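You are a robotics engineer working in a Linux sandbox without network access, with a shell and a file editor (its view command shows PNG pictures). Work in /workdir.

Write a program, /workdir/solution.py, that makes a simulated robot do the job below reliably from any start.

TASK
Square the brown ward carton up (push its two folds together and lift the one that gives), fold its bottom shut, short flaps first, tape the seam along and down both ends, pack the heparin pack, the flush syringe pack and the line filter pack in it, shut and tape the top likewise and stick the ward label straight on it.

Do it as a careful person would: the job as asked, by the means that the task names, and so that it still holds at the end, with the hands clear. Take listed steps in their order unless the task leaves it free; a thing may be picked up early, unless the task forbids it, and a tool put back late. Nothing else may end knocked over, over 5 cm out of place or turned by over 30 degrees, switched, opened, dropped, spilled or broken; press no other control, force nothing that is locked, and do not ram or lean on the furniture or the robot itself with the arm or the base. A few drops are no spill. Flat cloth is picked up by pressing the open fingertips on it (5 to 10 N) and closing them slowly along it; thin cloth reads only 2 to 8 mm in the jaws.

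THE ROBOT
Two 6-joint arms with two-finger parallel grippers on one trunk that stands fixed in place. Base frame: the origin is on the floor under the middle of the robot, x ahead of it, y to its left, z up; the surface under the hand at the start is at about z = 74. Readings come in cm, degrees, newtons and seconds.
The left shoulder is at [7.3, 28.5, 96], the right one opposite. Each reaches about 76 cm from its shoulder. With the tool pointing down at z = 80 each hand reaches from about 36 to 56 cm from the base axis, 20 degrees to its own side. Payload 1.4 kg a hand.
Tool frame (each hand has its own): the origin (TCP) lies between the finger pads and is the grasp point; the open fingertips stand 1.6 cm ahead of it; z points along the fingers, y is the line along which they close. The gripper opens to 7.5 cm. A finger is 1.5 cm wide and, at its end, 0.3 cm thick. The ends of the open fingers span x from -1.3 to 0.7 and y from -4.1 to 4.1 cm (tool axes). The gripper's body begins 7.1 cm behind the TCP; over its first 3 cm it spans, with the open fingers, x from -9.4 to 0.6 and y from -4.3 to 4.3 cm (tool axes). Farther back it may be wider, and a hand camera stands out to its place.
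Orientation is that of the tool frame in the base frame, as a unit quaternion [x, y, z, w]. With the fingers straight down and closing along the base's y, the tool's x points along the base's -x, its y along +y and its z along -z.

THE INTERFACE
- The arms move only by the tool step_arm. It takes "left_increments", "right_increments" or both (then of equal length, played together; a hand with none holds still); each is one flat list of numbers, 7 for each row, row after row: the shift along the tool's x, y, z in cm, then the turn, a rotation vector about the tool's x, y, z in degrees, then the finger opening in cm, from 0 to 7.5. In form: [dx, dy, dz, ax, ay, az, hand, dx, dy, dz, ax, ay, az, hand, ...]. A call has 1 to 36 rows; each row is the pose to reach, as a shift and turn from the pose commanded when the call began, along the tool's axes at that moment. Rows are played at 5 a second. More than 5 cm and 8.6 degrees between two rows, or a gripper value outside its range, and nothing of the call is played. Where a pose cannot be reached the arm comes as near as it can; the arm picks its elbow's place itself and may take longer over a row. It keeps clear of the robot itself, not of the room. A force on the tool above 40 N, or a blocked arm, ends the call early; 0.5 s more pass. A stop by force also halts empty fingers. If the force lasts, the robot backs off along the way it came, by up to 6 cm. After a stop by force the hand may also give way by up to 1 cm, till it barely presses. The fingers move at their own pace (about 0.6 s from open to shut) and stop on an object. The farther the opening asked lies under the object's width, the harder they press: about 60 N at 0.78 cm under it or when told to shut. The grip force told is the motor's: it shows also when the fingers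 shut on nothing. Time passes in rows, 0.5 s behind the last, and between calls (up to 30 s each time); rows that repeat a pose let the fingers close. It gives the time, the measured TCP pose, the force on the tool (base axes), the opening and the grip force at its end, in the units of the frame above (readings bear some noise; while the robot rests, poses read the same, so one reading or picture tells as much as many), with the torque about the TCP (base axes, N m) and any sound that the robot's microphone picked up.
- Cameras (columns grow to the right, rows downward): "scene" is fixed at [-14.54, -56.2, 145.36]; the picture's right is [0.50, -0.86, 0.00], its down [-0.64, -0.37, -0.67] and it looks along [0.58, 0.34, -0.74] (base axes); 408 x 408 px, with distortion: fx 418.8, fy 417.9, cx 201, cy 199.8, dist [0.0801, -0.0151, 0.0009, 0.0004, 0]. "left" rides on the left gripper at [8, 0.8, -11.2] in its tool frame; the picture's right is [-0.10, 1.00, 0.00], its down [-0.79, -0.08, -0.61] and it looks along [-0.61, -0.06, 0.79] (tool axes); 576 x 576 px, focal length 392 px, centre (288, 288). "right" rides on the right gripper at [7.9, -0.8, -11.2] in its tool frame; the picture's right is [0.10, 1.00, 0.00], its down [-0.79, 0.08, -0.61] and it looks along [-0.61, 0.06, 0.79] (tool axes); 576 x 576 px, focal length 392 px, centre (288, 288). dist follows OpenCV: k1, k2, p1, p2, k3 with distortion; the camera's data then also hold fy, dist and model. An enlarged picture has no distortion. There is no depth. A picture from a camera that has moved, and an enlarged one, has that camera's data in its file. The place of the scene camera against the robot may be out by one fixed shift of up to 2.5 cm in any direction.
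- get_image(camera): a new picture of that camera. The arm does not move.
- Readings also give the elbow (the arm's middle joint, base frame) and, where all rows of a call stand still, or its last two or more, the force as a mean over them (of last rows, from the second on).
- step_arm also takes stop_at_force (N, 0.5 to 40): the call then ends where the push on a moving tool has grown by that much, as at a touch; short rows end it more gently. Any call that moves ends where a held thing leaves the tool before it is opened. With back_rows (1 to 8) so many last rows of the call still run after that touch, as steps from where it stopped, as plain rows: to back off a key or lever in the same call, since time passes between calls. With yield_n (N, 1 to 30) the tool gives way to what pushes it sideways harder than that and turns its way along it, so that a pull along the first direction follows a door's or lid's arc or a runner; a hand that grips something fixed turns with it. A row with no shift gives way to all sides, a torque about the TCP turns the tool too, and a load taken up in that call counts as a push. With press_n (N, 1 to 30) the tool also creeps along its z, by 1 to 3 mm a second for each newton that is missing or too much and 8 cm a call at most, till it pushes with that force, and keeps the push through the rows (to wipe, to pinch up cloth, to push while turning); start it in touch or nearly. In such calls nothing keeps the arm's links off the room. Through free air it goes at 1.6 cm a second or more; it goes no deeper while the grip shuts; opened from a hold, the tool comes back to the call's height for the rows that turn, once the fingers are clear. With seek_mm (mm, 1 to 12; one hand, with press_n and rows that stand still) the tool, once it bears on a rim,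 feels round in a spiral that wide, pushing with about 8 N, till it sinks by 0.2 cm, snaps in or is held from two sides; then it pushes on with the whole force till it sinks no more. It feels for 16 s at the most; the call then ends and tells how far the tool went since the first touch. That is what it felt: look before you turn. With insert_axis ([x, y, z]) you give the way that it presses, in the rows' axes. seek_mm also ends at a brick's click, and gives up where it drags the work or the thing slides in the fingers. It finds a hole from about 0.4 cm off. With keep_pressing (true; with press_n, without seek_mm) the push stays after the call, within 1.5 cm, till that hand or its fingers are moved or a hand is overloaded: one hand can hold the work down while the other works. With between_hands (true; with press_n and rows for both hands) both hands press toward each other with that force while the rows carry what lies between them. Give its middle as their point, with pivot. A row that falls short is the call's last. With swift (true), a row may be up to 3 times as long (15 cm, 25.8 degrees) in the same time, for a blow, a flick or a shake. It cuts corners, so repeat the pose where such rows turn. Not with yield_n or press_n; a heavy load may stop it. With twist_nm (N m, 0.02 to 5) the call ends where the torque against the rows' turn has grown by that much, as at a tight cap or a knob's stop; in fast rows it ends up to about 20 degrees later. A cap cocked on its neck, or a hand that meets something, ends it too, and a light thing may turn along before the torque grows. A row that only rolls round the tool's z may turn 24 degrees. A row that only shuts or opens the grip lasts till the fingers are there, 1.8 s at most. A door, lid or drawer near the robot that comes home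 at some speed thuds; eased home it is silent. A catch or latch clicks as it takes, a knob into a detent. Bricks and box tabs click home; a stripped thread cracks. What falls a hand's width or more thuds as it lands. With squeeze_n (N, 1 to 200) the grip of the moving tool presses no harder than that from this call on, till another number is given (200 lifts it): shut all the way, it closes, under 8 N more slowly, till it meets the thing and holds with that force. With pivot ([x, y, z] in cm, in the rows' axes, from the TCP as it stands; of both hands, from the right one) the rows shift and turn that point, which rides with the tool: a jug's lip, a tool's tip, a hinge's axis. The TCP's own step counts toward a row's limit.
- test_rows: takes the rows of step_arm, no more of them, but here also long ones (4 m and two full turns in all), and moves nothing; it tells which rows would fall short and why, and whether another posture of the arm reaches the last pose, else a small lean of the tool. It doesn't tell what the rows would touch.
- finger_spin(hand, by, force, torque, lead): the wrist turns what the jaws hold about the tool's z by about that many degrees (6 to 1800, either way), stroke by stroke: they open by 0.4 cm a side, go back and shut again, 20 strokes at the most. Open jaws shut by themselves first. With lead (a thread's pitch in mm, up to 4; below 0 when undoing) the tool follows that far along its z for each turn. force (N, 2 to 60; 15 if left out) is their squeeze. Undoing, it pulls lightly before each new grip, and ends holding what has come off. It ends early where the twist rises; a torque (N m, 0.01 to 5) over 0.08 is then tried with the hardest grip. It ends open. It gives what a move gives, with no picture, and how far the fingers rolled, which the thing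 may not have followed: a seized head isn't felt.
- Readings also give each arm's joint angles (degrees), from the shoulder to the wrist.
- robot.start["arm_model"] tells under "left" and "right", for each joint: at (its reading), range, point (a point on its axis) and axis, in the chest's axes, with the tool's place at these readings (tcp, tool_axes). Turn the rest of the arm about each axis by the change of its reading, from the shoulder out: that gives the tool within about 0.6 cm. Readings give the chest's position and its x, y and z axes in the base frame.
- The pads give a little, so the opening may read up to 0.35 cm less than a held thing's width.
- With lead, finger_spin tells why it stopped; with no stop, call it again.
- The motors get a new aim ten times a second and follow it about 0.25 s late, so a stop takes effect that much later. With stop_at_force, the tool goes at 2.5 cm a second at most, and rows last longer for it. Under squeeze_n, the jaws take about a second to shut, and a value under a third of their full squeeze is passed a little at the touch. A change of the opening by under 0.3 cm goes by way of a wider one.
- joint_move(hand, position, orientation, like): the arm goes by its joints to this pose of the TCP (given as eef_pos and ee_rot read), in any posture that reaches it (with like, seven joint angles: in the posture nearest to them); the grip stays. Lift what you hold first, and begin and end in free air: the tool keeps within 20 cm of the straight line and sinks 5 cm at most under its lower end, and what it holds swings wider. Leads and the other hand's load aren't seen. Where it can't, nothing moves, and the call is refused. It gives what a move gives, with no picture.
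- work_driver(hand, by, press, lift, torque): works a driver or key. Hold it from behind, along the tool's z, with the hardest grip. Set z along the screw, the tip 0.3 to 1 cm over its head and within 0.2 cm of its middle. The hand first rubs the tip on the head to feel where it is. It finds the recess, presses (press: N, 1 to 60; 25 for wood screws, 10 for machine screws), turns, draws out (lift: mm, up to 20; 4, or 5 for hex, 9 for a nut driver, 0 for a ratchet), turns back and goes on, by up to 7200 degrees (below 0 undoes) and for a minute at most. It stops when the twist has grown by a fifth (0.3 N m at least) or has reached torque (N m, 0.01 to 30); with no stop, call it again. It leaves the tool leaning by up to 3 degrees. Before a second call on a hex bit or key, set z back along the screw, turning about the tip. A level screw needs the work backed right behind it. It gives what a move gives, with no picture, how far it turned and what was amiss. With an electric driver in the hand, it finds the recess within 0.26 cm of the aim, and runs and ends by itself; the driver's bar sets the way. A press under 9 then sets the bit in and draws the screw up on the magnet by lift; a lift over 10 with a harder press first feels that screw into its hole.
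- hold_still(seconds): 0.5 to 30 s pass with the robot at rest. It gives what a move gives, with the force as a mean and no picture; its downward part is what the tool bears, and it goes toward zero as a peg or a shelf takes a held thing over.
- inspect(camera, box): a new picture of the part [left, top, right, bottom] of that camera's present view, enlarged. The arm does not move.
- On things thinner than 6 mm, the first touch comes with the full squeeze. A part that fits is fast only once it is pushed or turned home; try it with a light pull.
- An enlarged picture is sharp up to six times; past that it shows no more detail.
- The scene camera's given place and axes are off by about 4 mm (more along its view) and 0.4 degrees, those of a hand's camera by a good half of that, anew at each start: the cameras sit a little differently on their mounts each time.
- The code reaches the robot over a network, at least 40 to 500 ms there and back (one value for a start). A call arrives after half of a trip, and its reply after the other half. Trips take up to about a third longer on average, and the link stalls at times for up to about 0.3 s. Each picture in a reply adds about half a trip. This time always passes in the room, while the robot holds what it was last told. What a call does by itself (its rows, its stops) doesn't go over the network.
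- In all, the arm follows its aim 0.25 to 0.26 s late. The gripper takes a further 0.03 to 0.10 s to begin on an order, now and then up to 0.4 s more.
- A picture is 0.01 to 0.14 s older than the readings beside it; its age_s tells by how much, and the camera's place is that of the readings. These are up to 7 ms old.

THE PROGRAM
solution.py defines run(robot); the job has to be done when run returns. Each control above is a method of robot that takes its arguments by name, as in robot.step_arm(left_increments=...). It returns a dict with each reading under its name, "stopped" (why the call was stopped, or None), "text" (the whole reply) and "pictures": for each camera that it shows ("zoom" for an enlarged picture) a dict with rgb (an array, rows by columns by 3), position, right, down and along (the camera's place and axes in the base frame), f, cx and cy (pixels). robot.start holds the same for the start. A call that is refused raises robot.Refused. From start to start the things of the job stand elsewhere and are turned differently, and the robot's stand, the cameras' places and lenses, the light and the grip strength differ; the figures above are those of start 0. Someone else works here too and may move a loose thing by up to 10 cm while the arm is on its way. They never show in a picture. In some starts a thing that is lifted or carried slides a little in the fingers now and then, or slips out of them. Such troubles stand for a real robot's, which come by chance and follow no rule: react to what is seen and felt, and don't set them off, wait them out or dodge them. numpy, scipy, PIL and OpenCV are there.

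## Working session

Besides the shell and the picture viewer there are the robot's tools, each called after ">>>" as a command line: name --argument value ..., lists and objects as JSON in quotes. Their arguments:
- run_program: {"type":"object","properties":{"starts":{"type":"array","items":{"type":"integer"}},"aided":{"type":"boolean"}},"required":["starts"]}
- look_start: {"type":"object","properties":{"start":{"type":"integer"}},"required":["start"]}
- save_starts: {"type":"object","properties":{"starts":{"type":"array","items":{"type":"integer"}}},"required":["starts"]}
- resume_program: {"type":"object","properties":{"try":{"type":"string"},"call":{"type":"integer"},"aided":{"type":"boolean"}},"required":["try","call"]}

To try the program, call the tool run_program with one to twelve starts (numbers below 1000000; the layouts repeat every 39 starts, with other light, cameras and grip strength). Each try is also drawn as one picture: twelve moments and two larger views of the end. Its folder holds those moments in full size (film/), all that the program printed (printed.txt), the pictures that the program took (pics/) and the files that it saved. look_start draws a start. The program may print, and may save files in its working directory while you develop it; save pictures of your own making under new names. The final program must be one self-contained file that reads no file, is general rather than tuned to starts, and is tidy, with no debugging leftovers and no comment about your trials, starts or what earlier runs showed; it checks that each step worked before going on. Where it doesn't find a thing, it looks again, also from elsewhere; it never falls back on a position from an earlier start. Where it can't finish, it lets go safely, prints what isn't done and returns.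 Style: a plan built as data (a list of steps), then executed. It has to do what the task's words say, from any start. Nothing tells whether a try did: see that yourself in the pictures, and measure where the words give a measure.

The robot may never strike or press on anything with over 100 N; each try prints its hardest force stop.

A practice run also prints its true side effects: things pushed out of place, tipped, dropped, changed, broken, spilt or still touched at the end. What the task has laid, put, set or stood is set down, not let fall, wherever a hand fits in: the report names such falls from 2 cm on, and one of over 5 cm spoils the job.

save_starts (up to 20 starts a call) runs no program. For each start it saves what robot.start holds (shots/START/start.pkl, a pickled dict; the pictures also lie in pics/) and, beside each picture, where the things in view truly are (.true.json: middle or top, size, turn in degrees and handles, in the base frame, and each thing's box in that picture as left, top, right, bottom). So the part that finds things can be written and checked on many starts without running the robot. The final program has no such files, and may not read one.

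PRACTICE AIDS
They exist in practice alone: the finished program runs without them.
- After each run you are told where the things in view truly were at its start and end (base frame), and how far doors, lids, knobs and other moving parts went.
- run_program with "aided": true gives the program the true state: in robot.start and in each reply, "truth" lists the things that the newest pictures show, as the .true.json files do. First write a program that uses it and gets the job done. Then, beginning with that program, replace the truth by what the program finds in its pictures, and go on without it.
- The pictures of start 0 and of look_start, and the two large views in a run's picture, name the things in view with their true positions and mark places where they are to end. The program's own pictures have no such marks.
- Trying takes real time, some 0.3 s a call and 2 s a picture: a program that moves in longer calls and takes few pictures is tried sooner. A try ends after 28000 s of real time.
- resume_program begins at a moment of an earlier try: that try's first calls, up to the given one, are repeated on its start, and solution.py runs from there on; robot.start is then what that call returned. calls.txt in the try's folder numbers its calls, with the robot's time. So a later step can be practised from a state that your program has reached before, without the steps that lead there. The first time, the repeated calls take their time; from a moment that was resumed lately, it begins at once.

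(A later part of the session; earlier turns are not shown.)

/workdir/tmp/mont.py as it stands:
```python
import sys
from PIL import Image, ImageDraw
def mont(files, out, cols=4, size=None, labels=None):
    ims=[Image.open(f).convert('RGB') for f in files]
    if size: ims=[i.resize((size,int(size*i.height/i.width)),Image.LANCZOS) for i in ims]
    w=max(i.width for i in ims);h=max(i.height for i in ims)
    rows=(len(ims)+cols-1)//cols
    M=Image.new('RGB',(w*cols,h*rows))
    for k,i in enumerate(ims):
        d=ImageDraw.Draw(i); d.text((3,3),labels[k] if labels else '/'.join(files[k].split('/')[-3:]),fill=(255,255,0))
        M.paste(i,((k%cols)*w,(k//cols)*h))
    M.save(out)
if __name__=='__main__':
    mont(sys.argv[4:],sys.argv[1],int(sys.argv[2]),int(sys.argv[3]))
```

View /workdir/tmp/m.png

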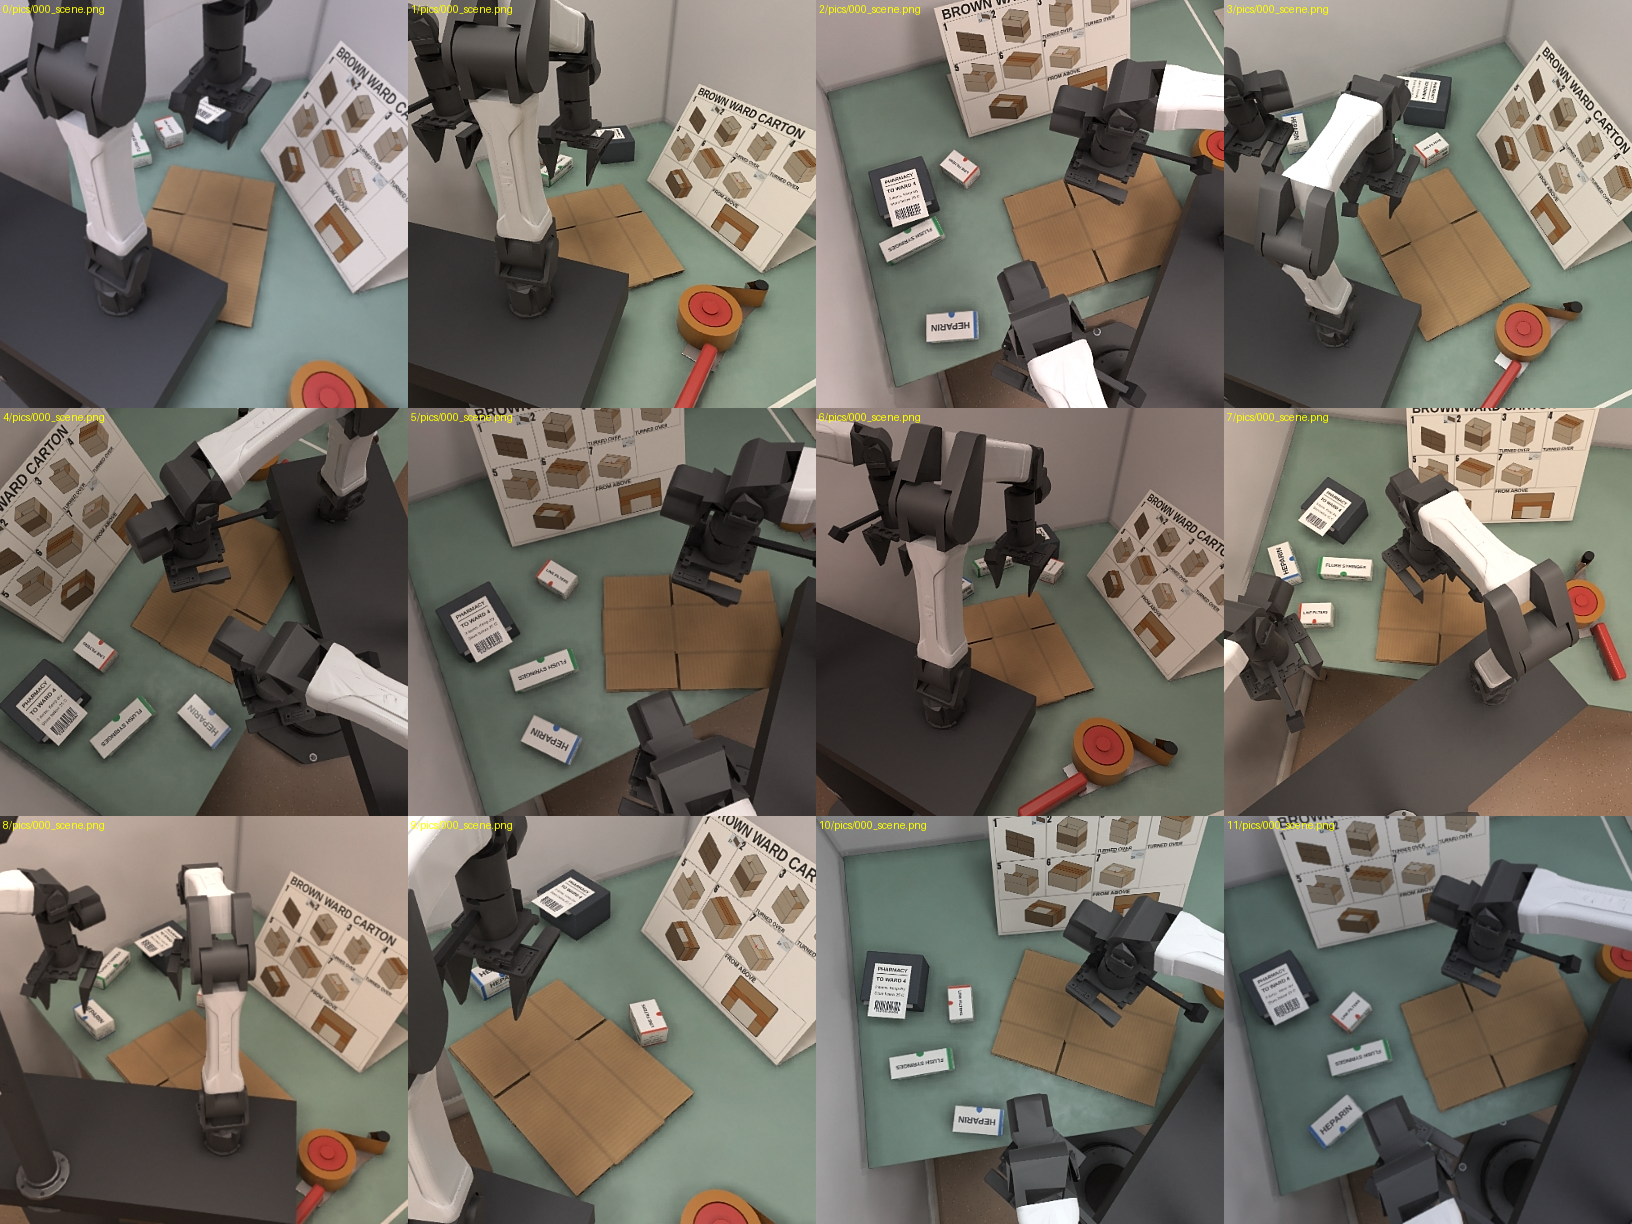

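View /workdir/tmp/m2.png

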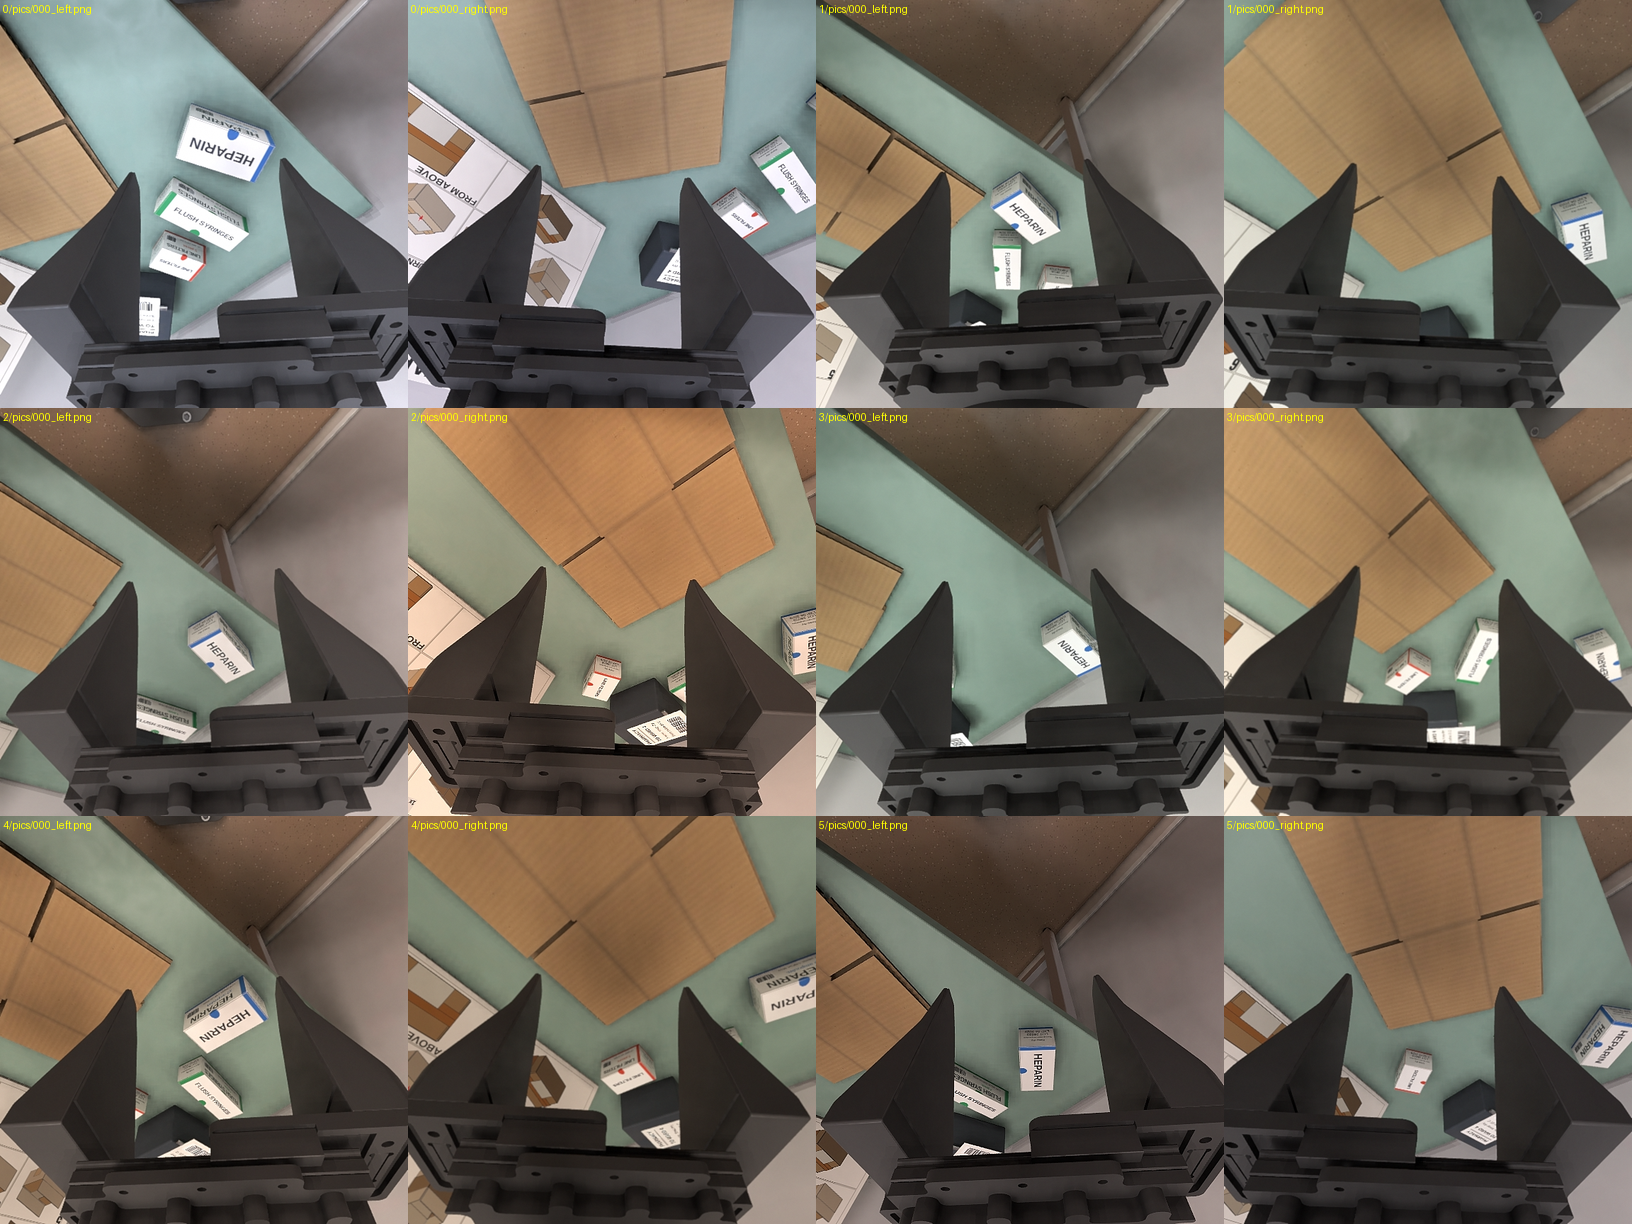

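```bash
cd /workdir; python3 - <<'E'
import json,pickle
for i in range(39):
    s=pickle.load(open(f'shots/{i}/start.pkl','rb'))
    d={}
    for c in ('scene','left','right'):
        for t in json.load(open(f'shots/{i}/pics/000_{c}.true.json'))['things']:
            d[t['name']]=t
    print(i,s['pictures']['scene']['position'],s['pictures']['scene']['f'], s['left_eef_pos'],s['right_eef_pos'], s['chest position'],s['chest axes'][0], d.get('brown ward carton left wall',{}).get('pivot'),d.get('brown ward carton left wall',{}).get('axis'))
    for n in ('red tape gun','label feeder','carton leaflet'):
        if n in d and i in (2,3,12,17,29,34,4,5,7): print('    ',d[n])
E
```

```text
0 [-14.54 -56.2  145.36] 418.8 [27.26, -1.17, 95.61] [31.18, -31.21, 100.94] [0.02, 0.01, 95.99] [1.0, -0.0002, 0.0] [33.7, -29.9, 74.9] [-0.27, 0.96, 0.0]
1 [-25.06 -51.21 133.27] 362.8 [27.43, -0.4, 95.59] [28.64, -27.24, 95.58] [-0.0, 0.0, 95.98] [1.0, -0.0002, 0.0] [39.8, -28.5, 74.9] [-0.61, 0.79, 0.0]
2 [ 31.62  10.65 172.87] 460.9 [26.95, 4.94, 95.59] [30.29, -25.39, 99.26] [-0.0, 0.0, 95.99] [1.0, 0.0, 0.0] [33.4, -23.5, 74.9] [-0.71, 0.71, 0.0]
     {'name': 'red tape gun', 'centre': [9.5, -52.1, 76.9], 'size': [30.7, 12.5, 5.8], 'yaw': -35.0, 'tilt': 0, 'foot_top_z': [74.0, 79.8], 'handles': [[0.9, -48.2, 76.9]]}
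     {'name': 'carton leaflet', 'centre': [59.1, -54.1, 87.3], 'size': [42.0, 19.3, 26.5], 'yaw': -135.0, 'tilt': 0, 'foot_top_z': [74.0, 100.5], 'box': [0, 208, 208, 576]}
3 [-20.88 -55.48 188.02] 550.6 [27.18, -2.3, 95.64] [25.88, -29.78, 100.31] [0.0, 0.0, 96.0] [1.0, 0.0, 0.0] [37.0, -37.8, 74.9] [-0.76, 0.66, 0.0]
     {'name': 'red tape gun', 'centre': [17.4, -63.2, 76.9], 'size': [30.7, 12.5, 5.8], 'yaw': -17.0, 'tilt': 0, 'foot_top_z': [74.0, 79.8], 'handles': [[8.0, -62.1, 76.9]]}
4 [ 42.63  14.66 169.6 ] 446.3 [27.09, 4.09, 95.57] [34.22, -19.65, 95.57] [0.01, -0.0, 96.0] [1.0, -0.0002, 0.0] [33.9, -19.6, 74.9] [-0.74, 0.67, 0.0]
     {'name': 'red tape gun', 'centre': [13.4, -49.9, 76.9], 'size': [30.7, 12.5, 5.8], 'yaw': -58.0, 'tilt': 0, 'foot_top_z': [74.0, 79.8], 'handles': [[6.9, -42.8, 76.9]]}
     {'name': 'carton leaflet', 'centre': [60.8, -38.6, 87.3], 'size': [42.0, 19.3, 26.5], 'yaw': -133.0, 'tilt': 0, 'foot_top_z': [74.0, 100.5], 'box': [0, 178, 269, 576]}
5 [ 37.45   5.5  166.48] 448.8 [27.38, 1.98, 95.57] [31.06, -29.94, 99.65] [0.01, -0.02, 96.0] [1.0, -0.0002, 0.0] [36.7, -27.8, 74.9] [-0.38, 0.92, 0.0]
     {'name': 'red tape gun', 'centre': [16.7, -63.1, 76.9], 'size': [30.7, 12.5, 5.8], 'yaw': -47.0, 'tilt': 0, 'foot_top_z': [74.0, 79.8], 'handles': [[9.0, -57.4, 76.9]]}
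6 [-15.45 -55.96 142.08] 344.9 [27.33, -1.51, 95.6] [32.91, -29.57, 95.56] [0.02, 0.01, 95.99] [1.0, -0.0002, 0.0] [36.9, -27.0, 74.9] [-0.71, 0.71, 0.0]
7 [  3.95  -9.9  174.13] 433.0 [27.43, -0.53, 95.56] [27.2, -32.14, 95.54] [-0.0, 0.0, 96.0] [1.0, 0.0, 0.0] [27.5, -34.4, 74.9] [-0.75, 0.67, 0.0]
     {'name': 'red tape gun', 'centre': [5.8, -60.4, 76.9], 'size': [30.7, 12.5, 5.8], 'yaw': -23.0, 'tilt': 0, 'foot_top_z': [74.0, 79.8], 'handles': [[-3.5, -58.4, 76.9]]}
     {'name': 'carton leaflet', 'centre': [47.6, -65.7, 87.3], 'size': [42.0, 19.3, 26.5], 'yaw': -125.0, 'tilt': 0, 'foot_top_z': [74.0, 100.5], 'box': [0, 251, 109, 576]}
8 [-48.51 -31.7  174.78] 550.6 [27.04, 4.51, 95.57] [32.94, -21.82, 95.57] [0.01, 0.01, 96.0] [1.0, -0.0002, 0.0] [29.8, -19.9, 74.9] [-0.71, 0.71, 0.0]
9 [ -2.75 -52.28 149.59] 506.6 [27.32, -0.23, 98.49] [31.07, -24.5, 101.69] [-0.01, 0.0, 96.01] [1.0, -0.0002, 0.0] [42.1, -26.9, 74.9] [-0.86, 0.51, 0.0]
10 [ 38.9   -1.96 174.42] 458.8 [27.13, 3.08, 95.59] [35.05, -26.89, 95.57] [0.0, 0.0, 96.0] [1.0, -0.0002, 0.0] [41.6, -24.7, 74.9] [-0.32, 0.95, 0.0]
11 [ 36.08   5.01 169.75] 442.2 [32.48, 7.79, 95.61] [37.72, -28.37, 95.56] [-0.0, 0.02, 95.99] [1.0, -0.0002, 0.0] [36.0, -22.7, 74.9] [-0.74, 0.67, 0.0]
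12 [ 11.16   5.92 207.68] 550.6 [32.29, 8.55, 95.59] [33.52, -20.92, 95.58] [0.01, -0.0, 96.02] [1.0, -0.0002, 0.0] [29.8, -19.9, 74.9] [-0.71, 0.71, 0.0]
     {'name': 'label feeder', 'centre': [68.4, -9.1, 77.7], 'size': [12.0, 11.8, 7.5], 'yaw': -135.0, 'tilt': 0, 'foot_top_z': [74.0, 81.5], 'box': [297, 368, 384, 466]}
     {'name': 'carton leaflet', 'centre': [55.5, -50.6, 87.3], 'size': [42.0, 19.3, 26.5], 'yaw': -135.0, 'tilt': 0, 'foot_top_z': [74.0, 100.5], 'box': [0, 229, 207, 576]}
13 [-23.3  -15.98 155.15] 469.9 [32.13, 9.08, 95.64] [39.88, -30.05, 95.61] [0.0, -0.01, 95.98] [1.0, 0.0, 0.0] [30.1, -8.2, 74.9] [-0.82, 0.57, 0.0]
14 [ -6.91 -58.94 143.55] 470.4 [26.69, 5.83, 95.58] [32.33, -22.64, 101.46] [-0.03, -0.01, 95.99] [1.0, -0.0002, 0.0] [40.4, -23.5, 74.9] [-0.71, 0.71, 0.0]
15 [-12.95 -58.77 140.15] 466.2 [27.2, -2.11, 95.62] [25.78, -29.9, 100.74] [0.01, 0.0, 96.01] [1.0, 0.0, 0.0] [37.5, -32.0, 74.9] [-0.56, 0.83, 0.0]
16 [ -9.72 -54.89 138.07] 353.6 [27.42, 1.42, 95.57] [34.23, -31.49, 95.57] [-0.0, -0.0, 95.99] [1.0, -0.0002, 0.0] [42.6, -29.1, 74.9] [-0.64, 0.77, 0.0]
17 [  5.9  -61.58 190.07] 550.6 [28.95, 26.8, 95.53] [27.02, -3.46, 95.6] [0.02, 0.01, 96.0] [1.0, 0.0004, 0.0] [35.5, -5.0, 74.9] [-0.93, -0.37, 0.0]
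     {'name': 'red tape gun', 'centre': [40.3, -38.9, 76.9], 'size': [30.7, 12.5, 5.8], 'yaw': -11.0, 'tilt': 0, 'foot_top_z': [74.0, 79.8], 'handles': [[30.8, -38.8, 76.9]]}
     {'name': 'label feeder', 'centre': [57.0, 34.1, 77.7], 'size': [12.0, 11.8, 7.5], 'yaw': -71.0, 'tilt': 0, 'foot_top_z': [74.0, 81.5], 'box': [499, 336, 576, 438]}
18 [  9.54  12.44 202.46] 550.6 [27.41, 1.4, 95.58] [33.42, -41.83, 95.57] [0.0, 0.02, 96.0] [1.0, -0.0002, 0.0] [33.4, -30.5, 74.9] [-0.71, 0.71, 0.0]
19 [ 46.7    0.23 173.64] 415.0 [27.05, 3.4, 95.58] [30.59, -30.3, 101.97] [0.01, 0.01, 96.0] [1.0, -0.0002, 0.0] [36.9, -27.0, 74.9] [-0.71, 0.71, 0.0]
20 [-37.91 -66.16 167.31] 528.5 [26.97, 4.32, 98.74] [27.84, -27.96, 98.75] [0.01, 0.0, 96.01] [1.0, 0.0, 0.0] [36.9, -27.0, 74.9] [-0.71, 0.71, 0.0]
21 [-20.06 -61.41 144.51] 516.8 [27.27, -1.53, 95.61] [23.84, -31.44, 101.54] [0.02, 0.01, 95.98] [1.0, 0.0, 0.0] [32.8, -40.3, 74.9] [-0.96, 0.29, 0.0]
22 [-44.22 -65.23 221.41] 550.6 [27.4, 0.96, 95.57] [26.74, -29.11, 101.68] [0.01, 0.01, 95.99] [1.0, 0.0, 0.0] [48.6, -30.6, 74.9] [-0.73, 0.68, 0.0]
23 [-75.31 -39.93 210.01] 550.6 [26.71, 5.72, 95.6] [32.08, -28.92, 101.67] [0.01, 0.0, 95.99] [1.0, -0.0002, 0.0] [36.2, -19.1, 74.9] [-0.95, 0.31, 0.0]
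24 [ 35.9   -2.94 172.71] 414.6 [27.41, 2.0, 95.56] [29.84, -29.3, 95.54] [0.0, 0.0, 96.0] [1.0, -0.0002, 0.0] [31.2, -24.8, 74.9] [-0.62, 0.78, 0.0]
25 [-57.86 -71.73 150.57] 550.6 [27.29, -0.49, 95.61] [32.51, -35.92, 101.76] [-0.0, 0.0, 95.99] [1.0, -0.0002, 0.0] [27.6, -34.1, 74.9] [-0.85, 0.53, 0.0]
26 [ 52.11   9.76 168.66] 377.8 [27.23, 3.28, 95.59] [35.53, -25.88, 95.58] [0.01, -0.01, 96.0] [1.0, -0.0002, 0.0] [40.8, -24.4, 74.9] [-0.61, 0.79, 0.0]
27 [ 55.31   0.79 171.98] 452.5 [27.48, 1.05, 95.54] [31.15, -34.88, 95.54] [-0.01, -0.0, 95.99] [1.0, -0.0002, 0.0] [45.0, -31.4, 74.9] [-0.61, 0.79, 0.0]
28 [ 37.17   4.47 172.37] 445.9 [27.39, 0.29, 98.0] [29.85, -32.09, 95.56] [-0.02, -0.01, 96.02] [1.0, -0.0002, 0.0] [30.7, -26.4, 74.9] [-0.52, 0.85, 0.0]
29 [ 12.9   -9.3  207.82] 550.6 [27.27, -0.87, 95.63] [36.64, -35.21, 95.56] [0.01, -0.0, 96.0] [1.0, -0.0002, 0.0] [33.4, -30.5, 74.9] [-0.71, 0.71, 0.0]
     {'name': 'red tape gun', 'centre': [9.5, -59.2, 76.9], 'size': [30.7, 12.5, 5.8], 'yaw': -35.0, 'tilt': 0, 'foot_top_z': [74.0, 79.8], 'handles': [[0.9, -55.2, 76.9]]}
     {'name': 'label feeder', 'centre': [72.0, -19.7, 77.7], 'size': [12.0, 11.8, 7.5], 'yaw': -135.0, 'tilt': 0, 'foot_top_z': [74.0, 81.5], 'box': [308, 369, 379, 458]}
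     {'name': 'carton leaflet', 'centre': [59.1, -61.2, 87.3], 'size': [42.0, 19.3, 26.5], 'yaw': -135.0, 'tilt': 0, 'foot_top_z': [74.0, 100.5], 'box': [0, 206, 222, 576]}
30 [-35.92 -30.8  135.72] 366.6 [32.25, 9.12, 95.55] [32.11, -23.02, 98.82] [-0.01, 0.0, 96.0] [1.0, -0.0002, 0.0] [36.5, -17.3, 74.9] [-0.88, 0.47, 0.0]
31 [-20.82 -53.6  143.61] 346.9 [27.26, 1.29, 95.62] [26.67, -29.18, 95.55] [-0.0, -0.02, 96.01] [1.0, 0.0, 0.0] [33.4, -30.5, 74.9] [-0.71, 0.71, 0.0]
32 [ 39.12  -2.94 172.77] 473.3 [27.41, -0.5, 95.58] [26.41, -36.2, 95.53] [-0.01, -0.02, 95.99] [1.0, 0.0, 0.0] [36.9, -34.1, 74.9] [-0.71, 0.71, 0.0]
33 [-179.54  -96.58  225.57] 550.6 [27.41, 0.68, 95.55] [35.77, -27.06, 95.58] [0.02, -0.0, 96.0] [1.0, -0.0002, 0.0] [31.4, -22.4, 74.9] [-0.44, 0.9, 0.0]
34 [-124.44  -29.32  209.79] 550.6 [32.2, 8.37, 95.67] [33.72, -20.52, 95.58] [0.01, -0.01, 95.99] [1.0, -0.0002, 0.0] [45.0, -24.5, 74.9] [-0.86, 0.52, 0.0]
     {'name': 'red tape gun', 'centre': [22.7, -50.9, 76.9], 'size': [30.7, 12.5, 5.8], 'yaw': -19.0, 'tilt': 0, 'foot_top_z': [74.0, 79.8], 'handles': [[13.3, -49.5, 76.9]]}
     {'name': 'label feeder', 'centre': [73.7, -18.4, 77.7], 'size': [12.0, 11.8, 7.5], 'yaw': -122.0, 'tilt': 0, 'foot_top_z': [74.0, 81.5], 'box': [212, 378, 330, 481]}
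     {'name': 'carton leaflet', 'centre': [62.6, -50.6, 87.3], 'size': [42.0, 19.3, 26.5], 'yaw': -135.0, 'tilt': 0, 'foot_top_z': [74.0, 100.5], 'box': [0, 267, 194, 576]}
35 [  3.2   -1.24 146.61] 142.5 [27.29, 2.44, 95.61] [31.25, -31.5, 95.56] [0.01, 0.01, 96.0] [1.0, -0.0002, 0.0] [28.8, -24.8, 74.9] [-0.79, 0.61, 0.0]
36 [ 31.41  10.74 171.01] 433.7 [27.32, -0.48, 95.61] [25.91, -29.78, 99.68] [0.01, -0.0, 96.0] [1.0, 0.0, 0.0] [26.3, -30.5, 74.9] [-0.71, 0.71, 0.0]
37 [-24.42 -52.53 143.56] 470.2 [27.15, -3.21, 95.62] [25.93, -29.71, 100.96] [-0.0, 0.01, 96.0] [1.0, 0.0, 0.0] [32.9, -37.3, 74.9] [-0.54, 0.84, 0.0]
38 [-42.36 -84.52 162.  ] 550.6 [27.01, -3.91, 95.65] [26.98, -34.32, 100.74] [-0.03, 0.01, 96.01] [1.0, 0.0, 0.0] [36.1, -41.9, 74.9] [-0.7, 0.71, 0.0]
```

>>> look_start --start 17

```text
t: 0.0
left_eef_pos: [28.95, 26.8, 95.53]
left_ee_rot: [0.002, 1.0, -0.003, 0.0]
left_ft_force: [-0.2, -0.1, -0.5]
left_ft_torque: [0.01, 0.02, 0.04]
left_gripper_width: 7.5
left_finger_force: 0.2
left_joint angles: [6.5, 1.0, 0.0, 109.2, 69.8, 89.7, 6.3]
left_elbow: [8.71, 29.82, 122.35]
right_eef_pos: [27.02, -3.46, 95.6]
right_ee_rot: [-0.003, 1.0, 0.003, -0.001]
right_ft_force: [-0.2, -0.8, 0.5]
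right_ft_torque: [0.0, -0.03, -0.01]
right_gripper_width: 7.49
right_finger_force: 0.1
right_joint angles: [46.1, 21.1, 0.0, 85.0, 73.8, 89.7, 45.8]
right_elbow: [14.04, -21.47, 120.6]
chest position: [0.02, 0.01, 96.0]
chest axes: [[1.0, 0.0004, 0.0], [-0.0004, 1.0, 0.0], [0.0, 0.0, 1.0]]
pictures: runs/003_start17/pics/000_scene.png, runs/003_start17/pics/000_right.png, runs/003_start17/pics/000_left.png
```

```bash
cd /workdir; python3 tmp/mont.py tmp/m.png 5 380 $(for i in 12 13 14 15 16 17 18 19 20 21 22 23 24 25 ; do echo shots/$i/pics/000_scene.png; done) shots/35/pics/000_scene.png
python3 tmp/mont.py tmp/m2.png 5 380 $(for i in 26 27 28 29 30 31 32 33 34 36 37 38 ; do echo shots/$i/pics/000_scene.png; done)
```

```text
(no output)
```

View /workdir/tmp/m.png

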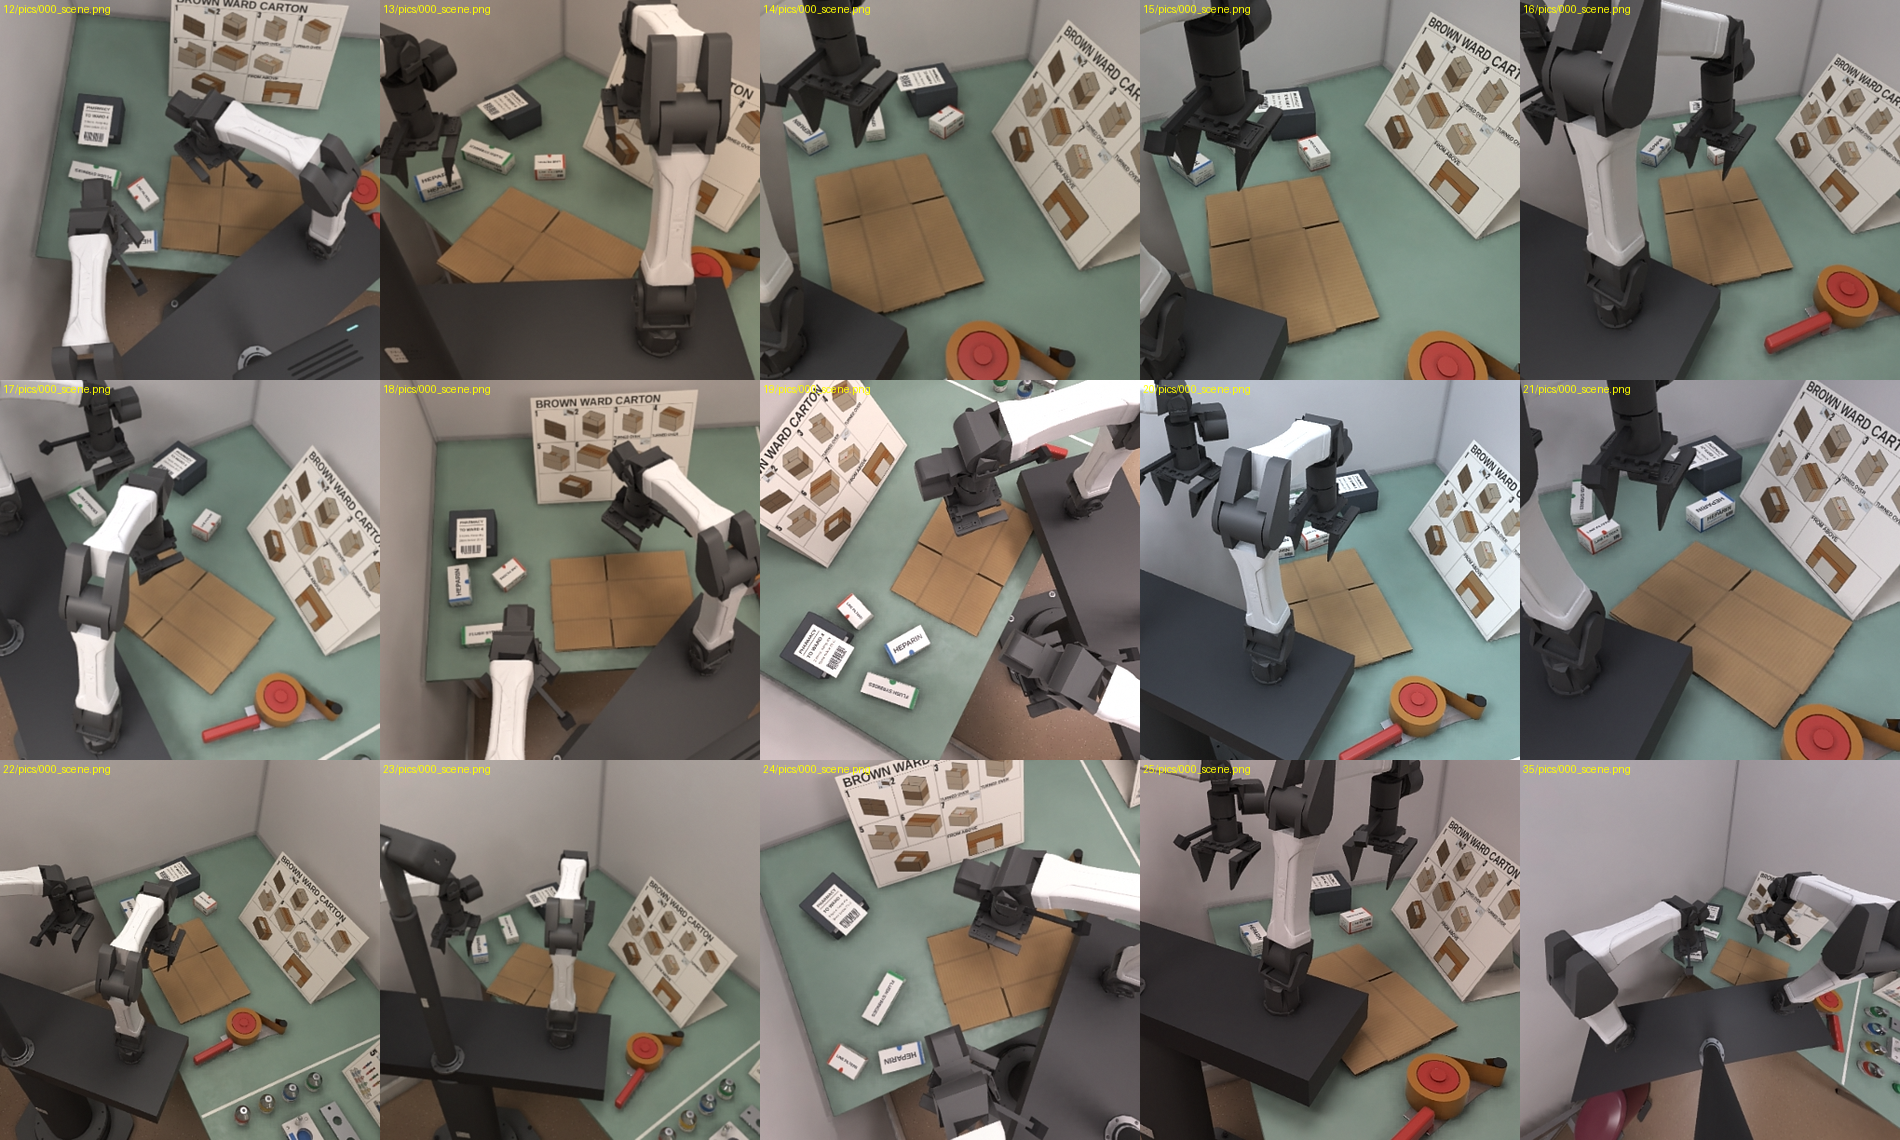

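View /workdir/tmp/m2.png

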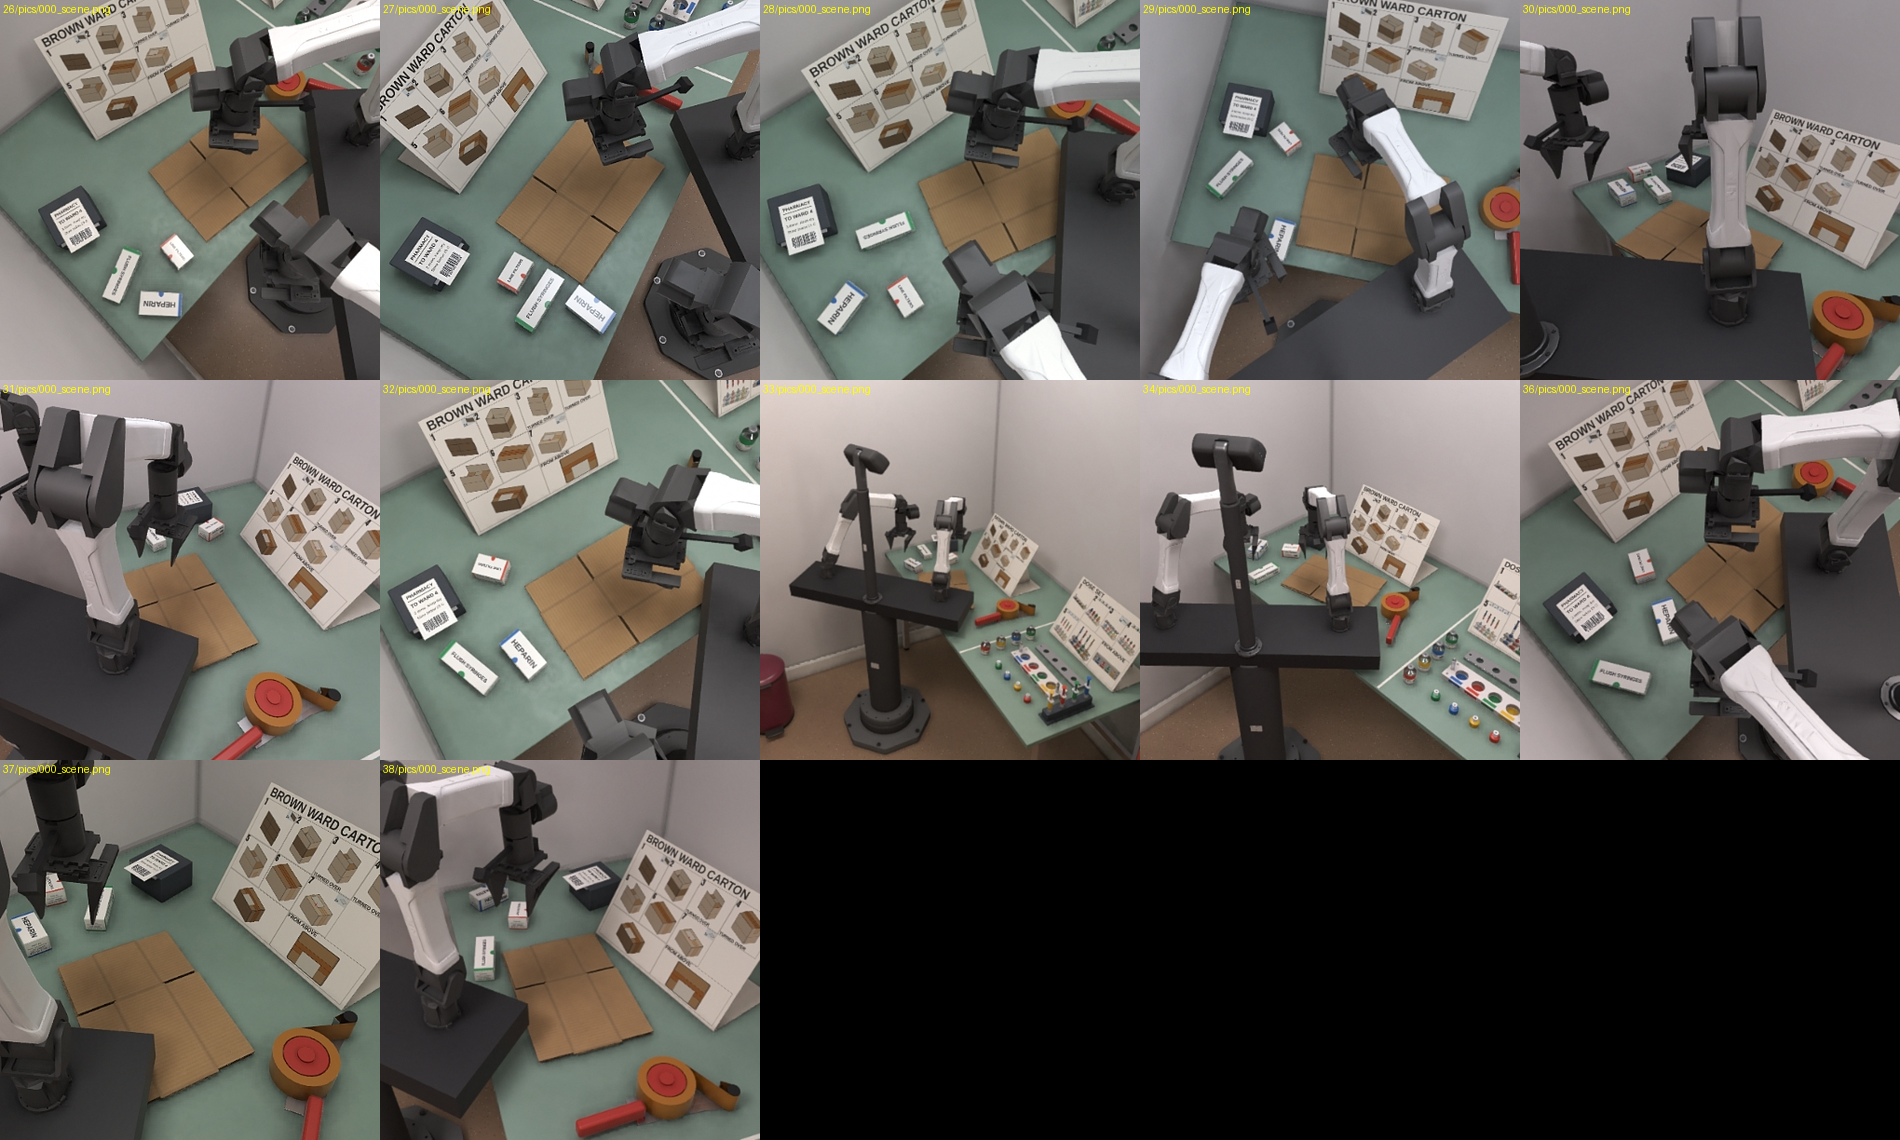

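```bash
cd /workdir; mkdir -p dev; cat > dev/kin0.py <<'E'
import pickle, numpy as np
from scipy.spatial.transform import Rotation as Rot
np.set_printoptions(precision=3,suppress=True,linewidth=150)
for st in (0,5,17):
  s=pickle.load(open(f'shots/{st}/start.pkl','rb'))
  for side in ('left','right'):
    m=s['arm_model'][side]
    at=np.array(m['at']);P=np.array(m['point'],float);A=np.array(m['axis'],float)
    ref=np.array([0,0,0,90,0,90,0.])
    tcp=np.array(m['tcp']);R=np.array(m['tool_axes']).T
    for j in range(7):
        if j==2: continue
        r=Rot.from_rotvec(A[j]/np.linalg.norm(A[j])*np.radians(ref[j]-at[j])).as_matrix()
        for k in range(j+1,7):
            P[k]=P[j]+r@(P[k]-P[j]);A[k]=r@A[k]
        tcp=P[j]+r@(tcp-P[j]);R=r@R
    print(side);print(np.c_[P,A]);print(tcp);print(R)
    p=s['pictures'][side]
    Rt=Rot.from_quat(s[side+'_ee_rot']).as_matrix()
    print('cam',Rt.T@(p['position']-s[side+'_eef_pos']),Rt.T@p['right'],Rt.T@p['down'],Rt.T@p['along'],p['f'])
E
python3 dev/kin0.py
```

```text
left
[[ 6.    30.    -4.09   0.     0.    -1.   ]
 [ 7.996 29.998  0.     0.     1.     0.   ]
 [ 7.996 29.998  0.     0.     0.     0.   ]
 [ 8.003 29.999 26.405  0.     1.    -0.   ]
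 [32.504 29.995 32.405  0.     1.    -0.   ]
 [39.91  29.996 36.347  0.    -0.     1.   ]
 [43.434 29.996 32.401 -1.     0.    -0.   ]]
[56.532 29.996 28.003]
[[-0.  0.  1.]
 [-0.  1. -0.]
 [-1. -0.  0.]]
cam [  8.067   0.815 -11.119] [-0.097  0.995 -0.   ] [-0.787 -0.077 -0.612] [-0.609 -0.059  0.791] 391.8
right
[[  6.    -30.     -4.09    0.      0.      1.   ]
 [  8.002 -30.002   0.      0.      1.      0.   ]
 [  8.002 -30.002   0.      0.      0.      0.   ]
 [  7.997 -30.002  26.399   0.      1.      0.   ]
 [ 32.502 -29.999  32.396   0.      1.      0.   ]
 [ 39.895 -30.005  36.345   0.     -0.     -1.   ]
 [ 43.432 -29.999  32.397   1.      0.     -0.   ]]
[ 56.528 -29.996  27.995]
[[ 0. -0.  1.]
 [-0.  1.  0.]
 [-1. -0. -0.]]
cam [  7.931  -0.841 -11.201] [ 0.097  0.995 -0.   ] [-0.788  0.077 -0.611] [-0.608  0.06   0.791] 391.8
left
[[ 6.    30.    -4.09   0.     0.    -1.   ]
 [ 8.003 29.996 -0.    -0.     1.     0.   ]
 [ 8.003 29.996 -0.     0.     0.     0.   ]
 [ 8.003 29.999 26.396 -0.     1.     0.   ]
 [32.502 29.994 32.398 -0.     1.     0.   ]
 [39.901 30.006 36.346 -0.    -0.     1.   ]
 [43.432 30.    32.393 -1.    -0.     0.   ]]
[56.532 29.994 27.993]
[[-0.  0.  1.]
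 [ 0.  1.  0.]
 [-1.  0. -0.]]
cam [  7.928   0.712 -11.138] [-0.096  0.995  0.   ] [-0.786 -0.075 -0.613] [-0.61  -0.059  0.79 ] 391.8
right
[[  6.    -30.     -4.09    0.      0.      1.   ]
 [  8.    -30.002   0.     -0.      1.      0.   ]
 [  8.    -30.002   0.      0.      0.      0.   ]
 [  8.006 -29.994  26.398  -0.      1.     -0.   ]
 [ 32.501 -29.996  32.396  -0.      1.      0.   ]
 [ 39.896 -29.999  36.346   0.      0.     -1.   ]
 [ 43.431 -30.002  32.401   1.      0.      0.   ]]
[ 56.525 -29.995  28.002]
[[ 0. -0.  1.]
 [ 0.  1.  0.]
 [-1. -0.  0.]]
cam [  7.902  -0.715 -11.19 ] [0.098 0.995 0.001] [-0.787  0.079 -0.612] [-0.609  0.059  0.791] 391.8
left
[[ 6.    30.    -4.09   0.     0.    -1.   ]
 [ 8.003 29.998  0.     0.     1.     0.   ]
 [ 8.003 29.998  0.     0.     0.     0.   ]
 [ 8.001 30.    26.404  0.     1.    -0.   ]
 [32.497 30.001 32.403  0.     1.     0.   ]
 [39.902 30.    36.351  0.    -0.     1.   ]
 [43.427 30.002 32.404 -1.     0.     0.   ]]
[56.536 30.    27.999]
[[-0.  0.  1.]
 [-0.  1. -0.]
 [-1. -0. -0.]]
cam [  7.923   0.721 -11.155] [-0.097  0.995  0.   ] [-0.788 -0.076 -0.611] [-0.609 -0.059  0.791] 391.8
right
[[  6.    -30.     -4.09    0.      0.      1.   ]
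 [  7.994 -29.996   0.     -0.      1.      0.   ]
 [  7.994 -29.996   0.      0.      0.      0.   ]
 [  8.005 -29.997  26.401  -0.      1.      0.   ]
 [ 32.498 -29.997  32.406  -0.      1.      0.   ]
 [ 39.899 -30.003  36.36    0.      0.     -1.   ]
 [ 43.428 -29.999  32.404   1.      0.      0.   ]]
[ 56.534 -29.996  28.012]
[[ 0.  0.  1.]
 [ 0.  1.  0.]
 [-1.  0.  0.]]
cam [  7.917  -0.736 -11.169] [0.098 0.995 0.001] [-0.787  0.078 -0.612] [-0.609  0.059  0.791] 391.8
```

```bash
cd /workdir; cat > dev/kin.py <<'E'
import numpy as np
from scipy.spatial.transform import Rotation as Rot

def unit(v):
    v = np.asarray(v, float)
    return v / np.linalg.norm(v)

def rot(axis, deg):
    return Rot.from_rotvec(unit(axis) * np.radians(deg)).as_matrix()

X, Y, Z = np.eye(3)
SIDE = {'left': 1, 'right': -1}
LIMITS = np.array([[-148, 173], [-88, 118], [2, 175], [-88, 88], [2, 178], [-118, 118]], float)
TOOL0 = np.array([[0, 0, 1], [0, 1, 0], [-1, 0, 0]], float)

def fk(hand, q):
    """Returns TCP, tool axes, and the points shoulder, elbow, wrist pitch, wrist yaw."""
    s = SIDE[hand]
    R = rot(Z, -s * q[0]); p = np.array([6, 30 * s, 96.]) + R @ [2, 0, 0]; pts = [p]
    R = R @ rot(Y, q[1]); p = p + R @ [0, 0, 26.4]; pts.append(p)
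    R = R @ rot(Y, q[2] - 90); p = p + R @ [24.5, 0, 6]; pts.append(p)
    R = R @ rot(Y, q[3]); p = p + R @ [7.4, 0, 0]; pts.append(p)
    R = R @ rot(Z, s * (q[4] - 90)) @ rot(X, -s * q[5])
    return p + R @ [16.63, 0, -4.4], R @ TOOL0, pts

def ik(hand, p, Rt):
    s = SIDE[hand]
    w = np.asarray(p) - Rt @ [4.4, 0, 16.63] - [6, 30 * s, 96.]
    az = np.degrees(np.arctan2(w[1], w[0]))
    R = rot(Z, -az) @ Rt @ TOOL0.T
    yaw = np.degrees(np.arcsin(np.clip(R[1, 0], -1, 1)))
    pitch = np.degrees(np.arctan2(-R[2, 0], R[0, 0]))
    if pitch < -90: pitch += 360
    M = rot(Z, -yaw) @ rot(Y, -pitch) @ R
    roll = np.degrees(np.arctan2(M[2, 1], M[1, 1]))
    u = np.hypot(w[0], w[1]) - 2 - 7.4 * np.cos(np.radians(pitch)); v = w[2] + 7.4 * np.sin(np.radians(pitch))
    d = np.hypot(u, v); a, b = 26.4, np.hypot(24.5, 6)
    c = (d * d - a * a - b * b) / (2 * a * b)
    over = max(0, d - a - b)
    bend = np.arccos(np.clip(c, -1, 1))
    q2 = np.degrees(np.arctan2(u, v) - np.arctan2(b * np.sin(bend), a + b * np.cos(bend)))
    q3 = np.degrees(bend) + 13.76
    q = np.array([-s * az, q2, q3, pitch - q2 - q3 + 90, 90 + s * yaw, -s * roll])
    margin = min(np.min(q - LIMITS[:, 0]), np.min(LIMITS[:, 1] - q), np.degrees(bend) - 10 * over)
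    return q, margin
E
python3 - <<'E'
import sys;sys.path.insert(0,'dev')
from kin import *
import pickle
s=pickle.load(open('shots/0/start.pkl','rb'))
for h in SIDE:
    q=np.delete(s[h+'_joint angles'],2)
    p,R,pts=fk(h,q);print(p,s[h+'_eef_pos'],Rot.from_matrix(R).as_quat(),pts[1]);print(ik(h,p,R),q)
for k in range(5):
    q=LIMITS[:,0]+np.random.rand(6)*(LIMITS[:,1]-LIMITS[:,0]);q[1]=abs(q[1])/2
    p,R,_=fk('left',q);print(np.round(q),np.round(ik('left',p,R)[0]))
E
cat > solution.py <<'E'
import numpy as np, time
from PIL import Image
def run(robot):
    print([a for a in dir(robot)])
    print(robot.start.get('truth'))
    r=robot.inspect(camera='scene',box=[100,0,320,140])
    print(r['text'], r.keys(), {k:{a:(b if a!='rgb' else b.shape) for a,b in p.items()} for k,p in r['pictures'].items()})
    r=robot.step_arm(right_increments=[0,0,-2,0,0,0,7.5, 0,0,-4,0,0,0,7.5])
    print(r['text'], r.keys(), r.get('pictures',{}).keys())
    print(r.get('truth'))
    r=robot.test_rows(right_increments=[0,0,-2,0,0,0,7.5, -40,0,-4,0,0,0,7.5])
    print(r['text'], r.keys())
    r=robot.hold_still(seconds=1)
    print(r['text'], r.keys())
    print(r.get('truth'))
    r=robot.get_image(camera='right')
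    print(r['text'], r.keys())
E
```

```text
[27.27128113 -1.1446676  95.59710628] [27.26, -1.17, 95.61] [ 2.62254717e-03  9.99991611e-01 -3.01591979e-03 -8.96790641e-04] [ 15.61242315  18.38057643 118.93187198]
(array([50.4       , 29.7       , 72.49921489, 77.60078511, 89.7       ,
       50.1       ]), np.float64(10.399214888208775)) [50.4 29.7 72.5 77.6 89.7 50.1]
[ 31.18037489 -31.21970488 100.95135594] [31.18, -31.21, 100.94] [-1.74760634e-03  9.99994665e-01  2.57570832e-03  9.90523025e-04] [ 10.48019126 -30.19560937 122.28283587]
(array([-2.5       ,  5.4       , 92.19921489, 82.30078511, 89.7       ,
       -2.7       ]), np.float64(5.699214888208758)) [-2.5  5.4 92.2 82.3 89.7 -2.7]
[-80.   6.  70.  19.  70.  26.] [-80.   6.  70.  19.  70.  26.]
[-52.  29.   3. -14. 160. -23.] [-52.  19.  25. -25. 160. -23.]
[ 33.  31.   8.  56. 105. -61.] [ 33.  25.  20.  50. 105. -61.]
[ 62.  43.   2.   0. 119.  38.] [ 62.  31.  25. -12. 119.  38.]
[142.  41.  17.  -4. 175.  26.] [142.  41.  17.  -4. 175.  26.]
```

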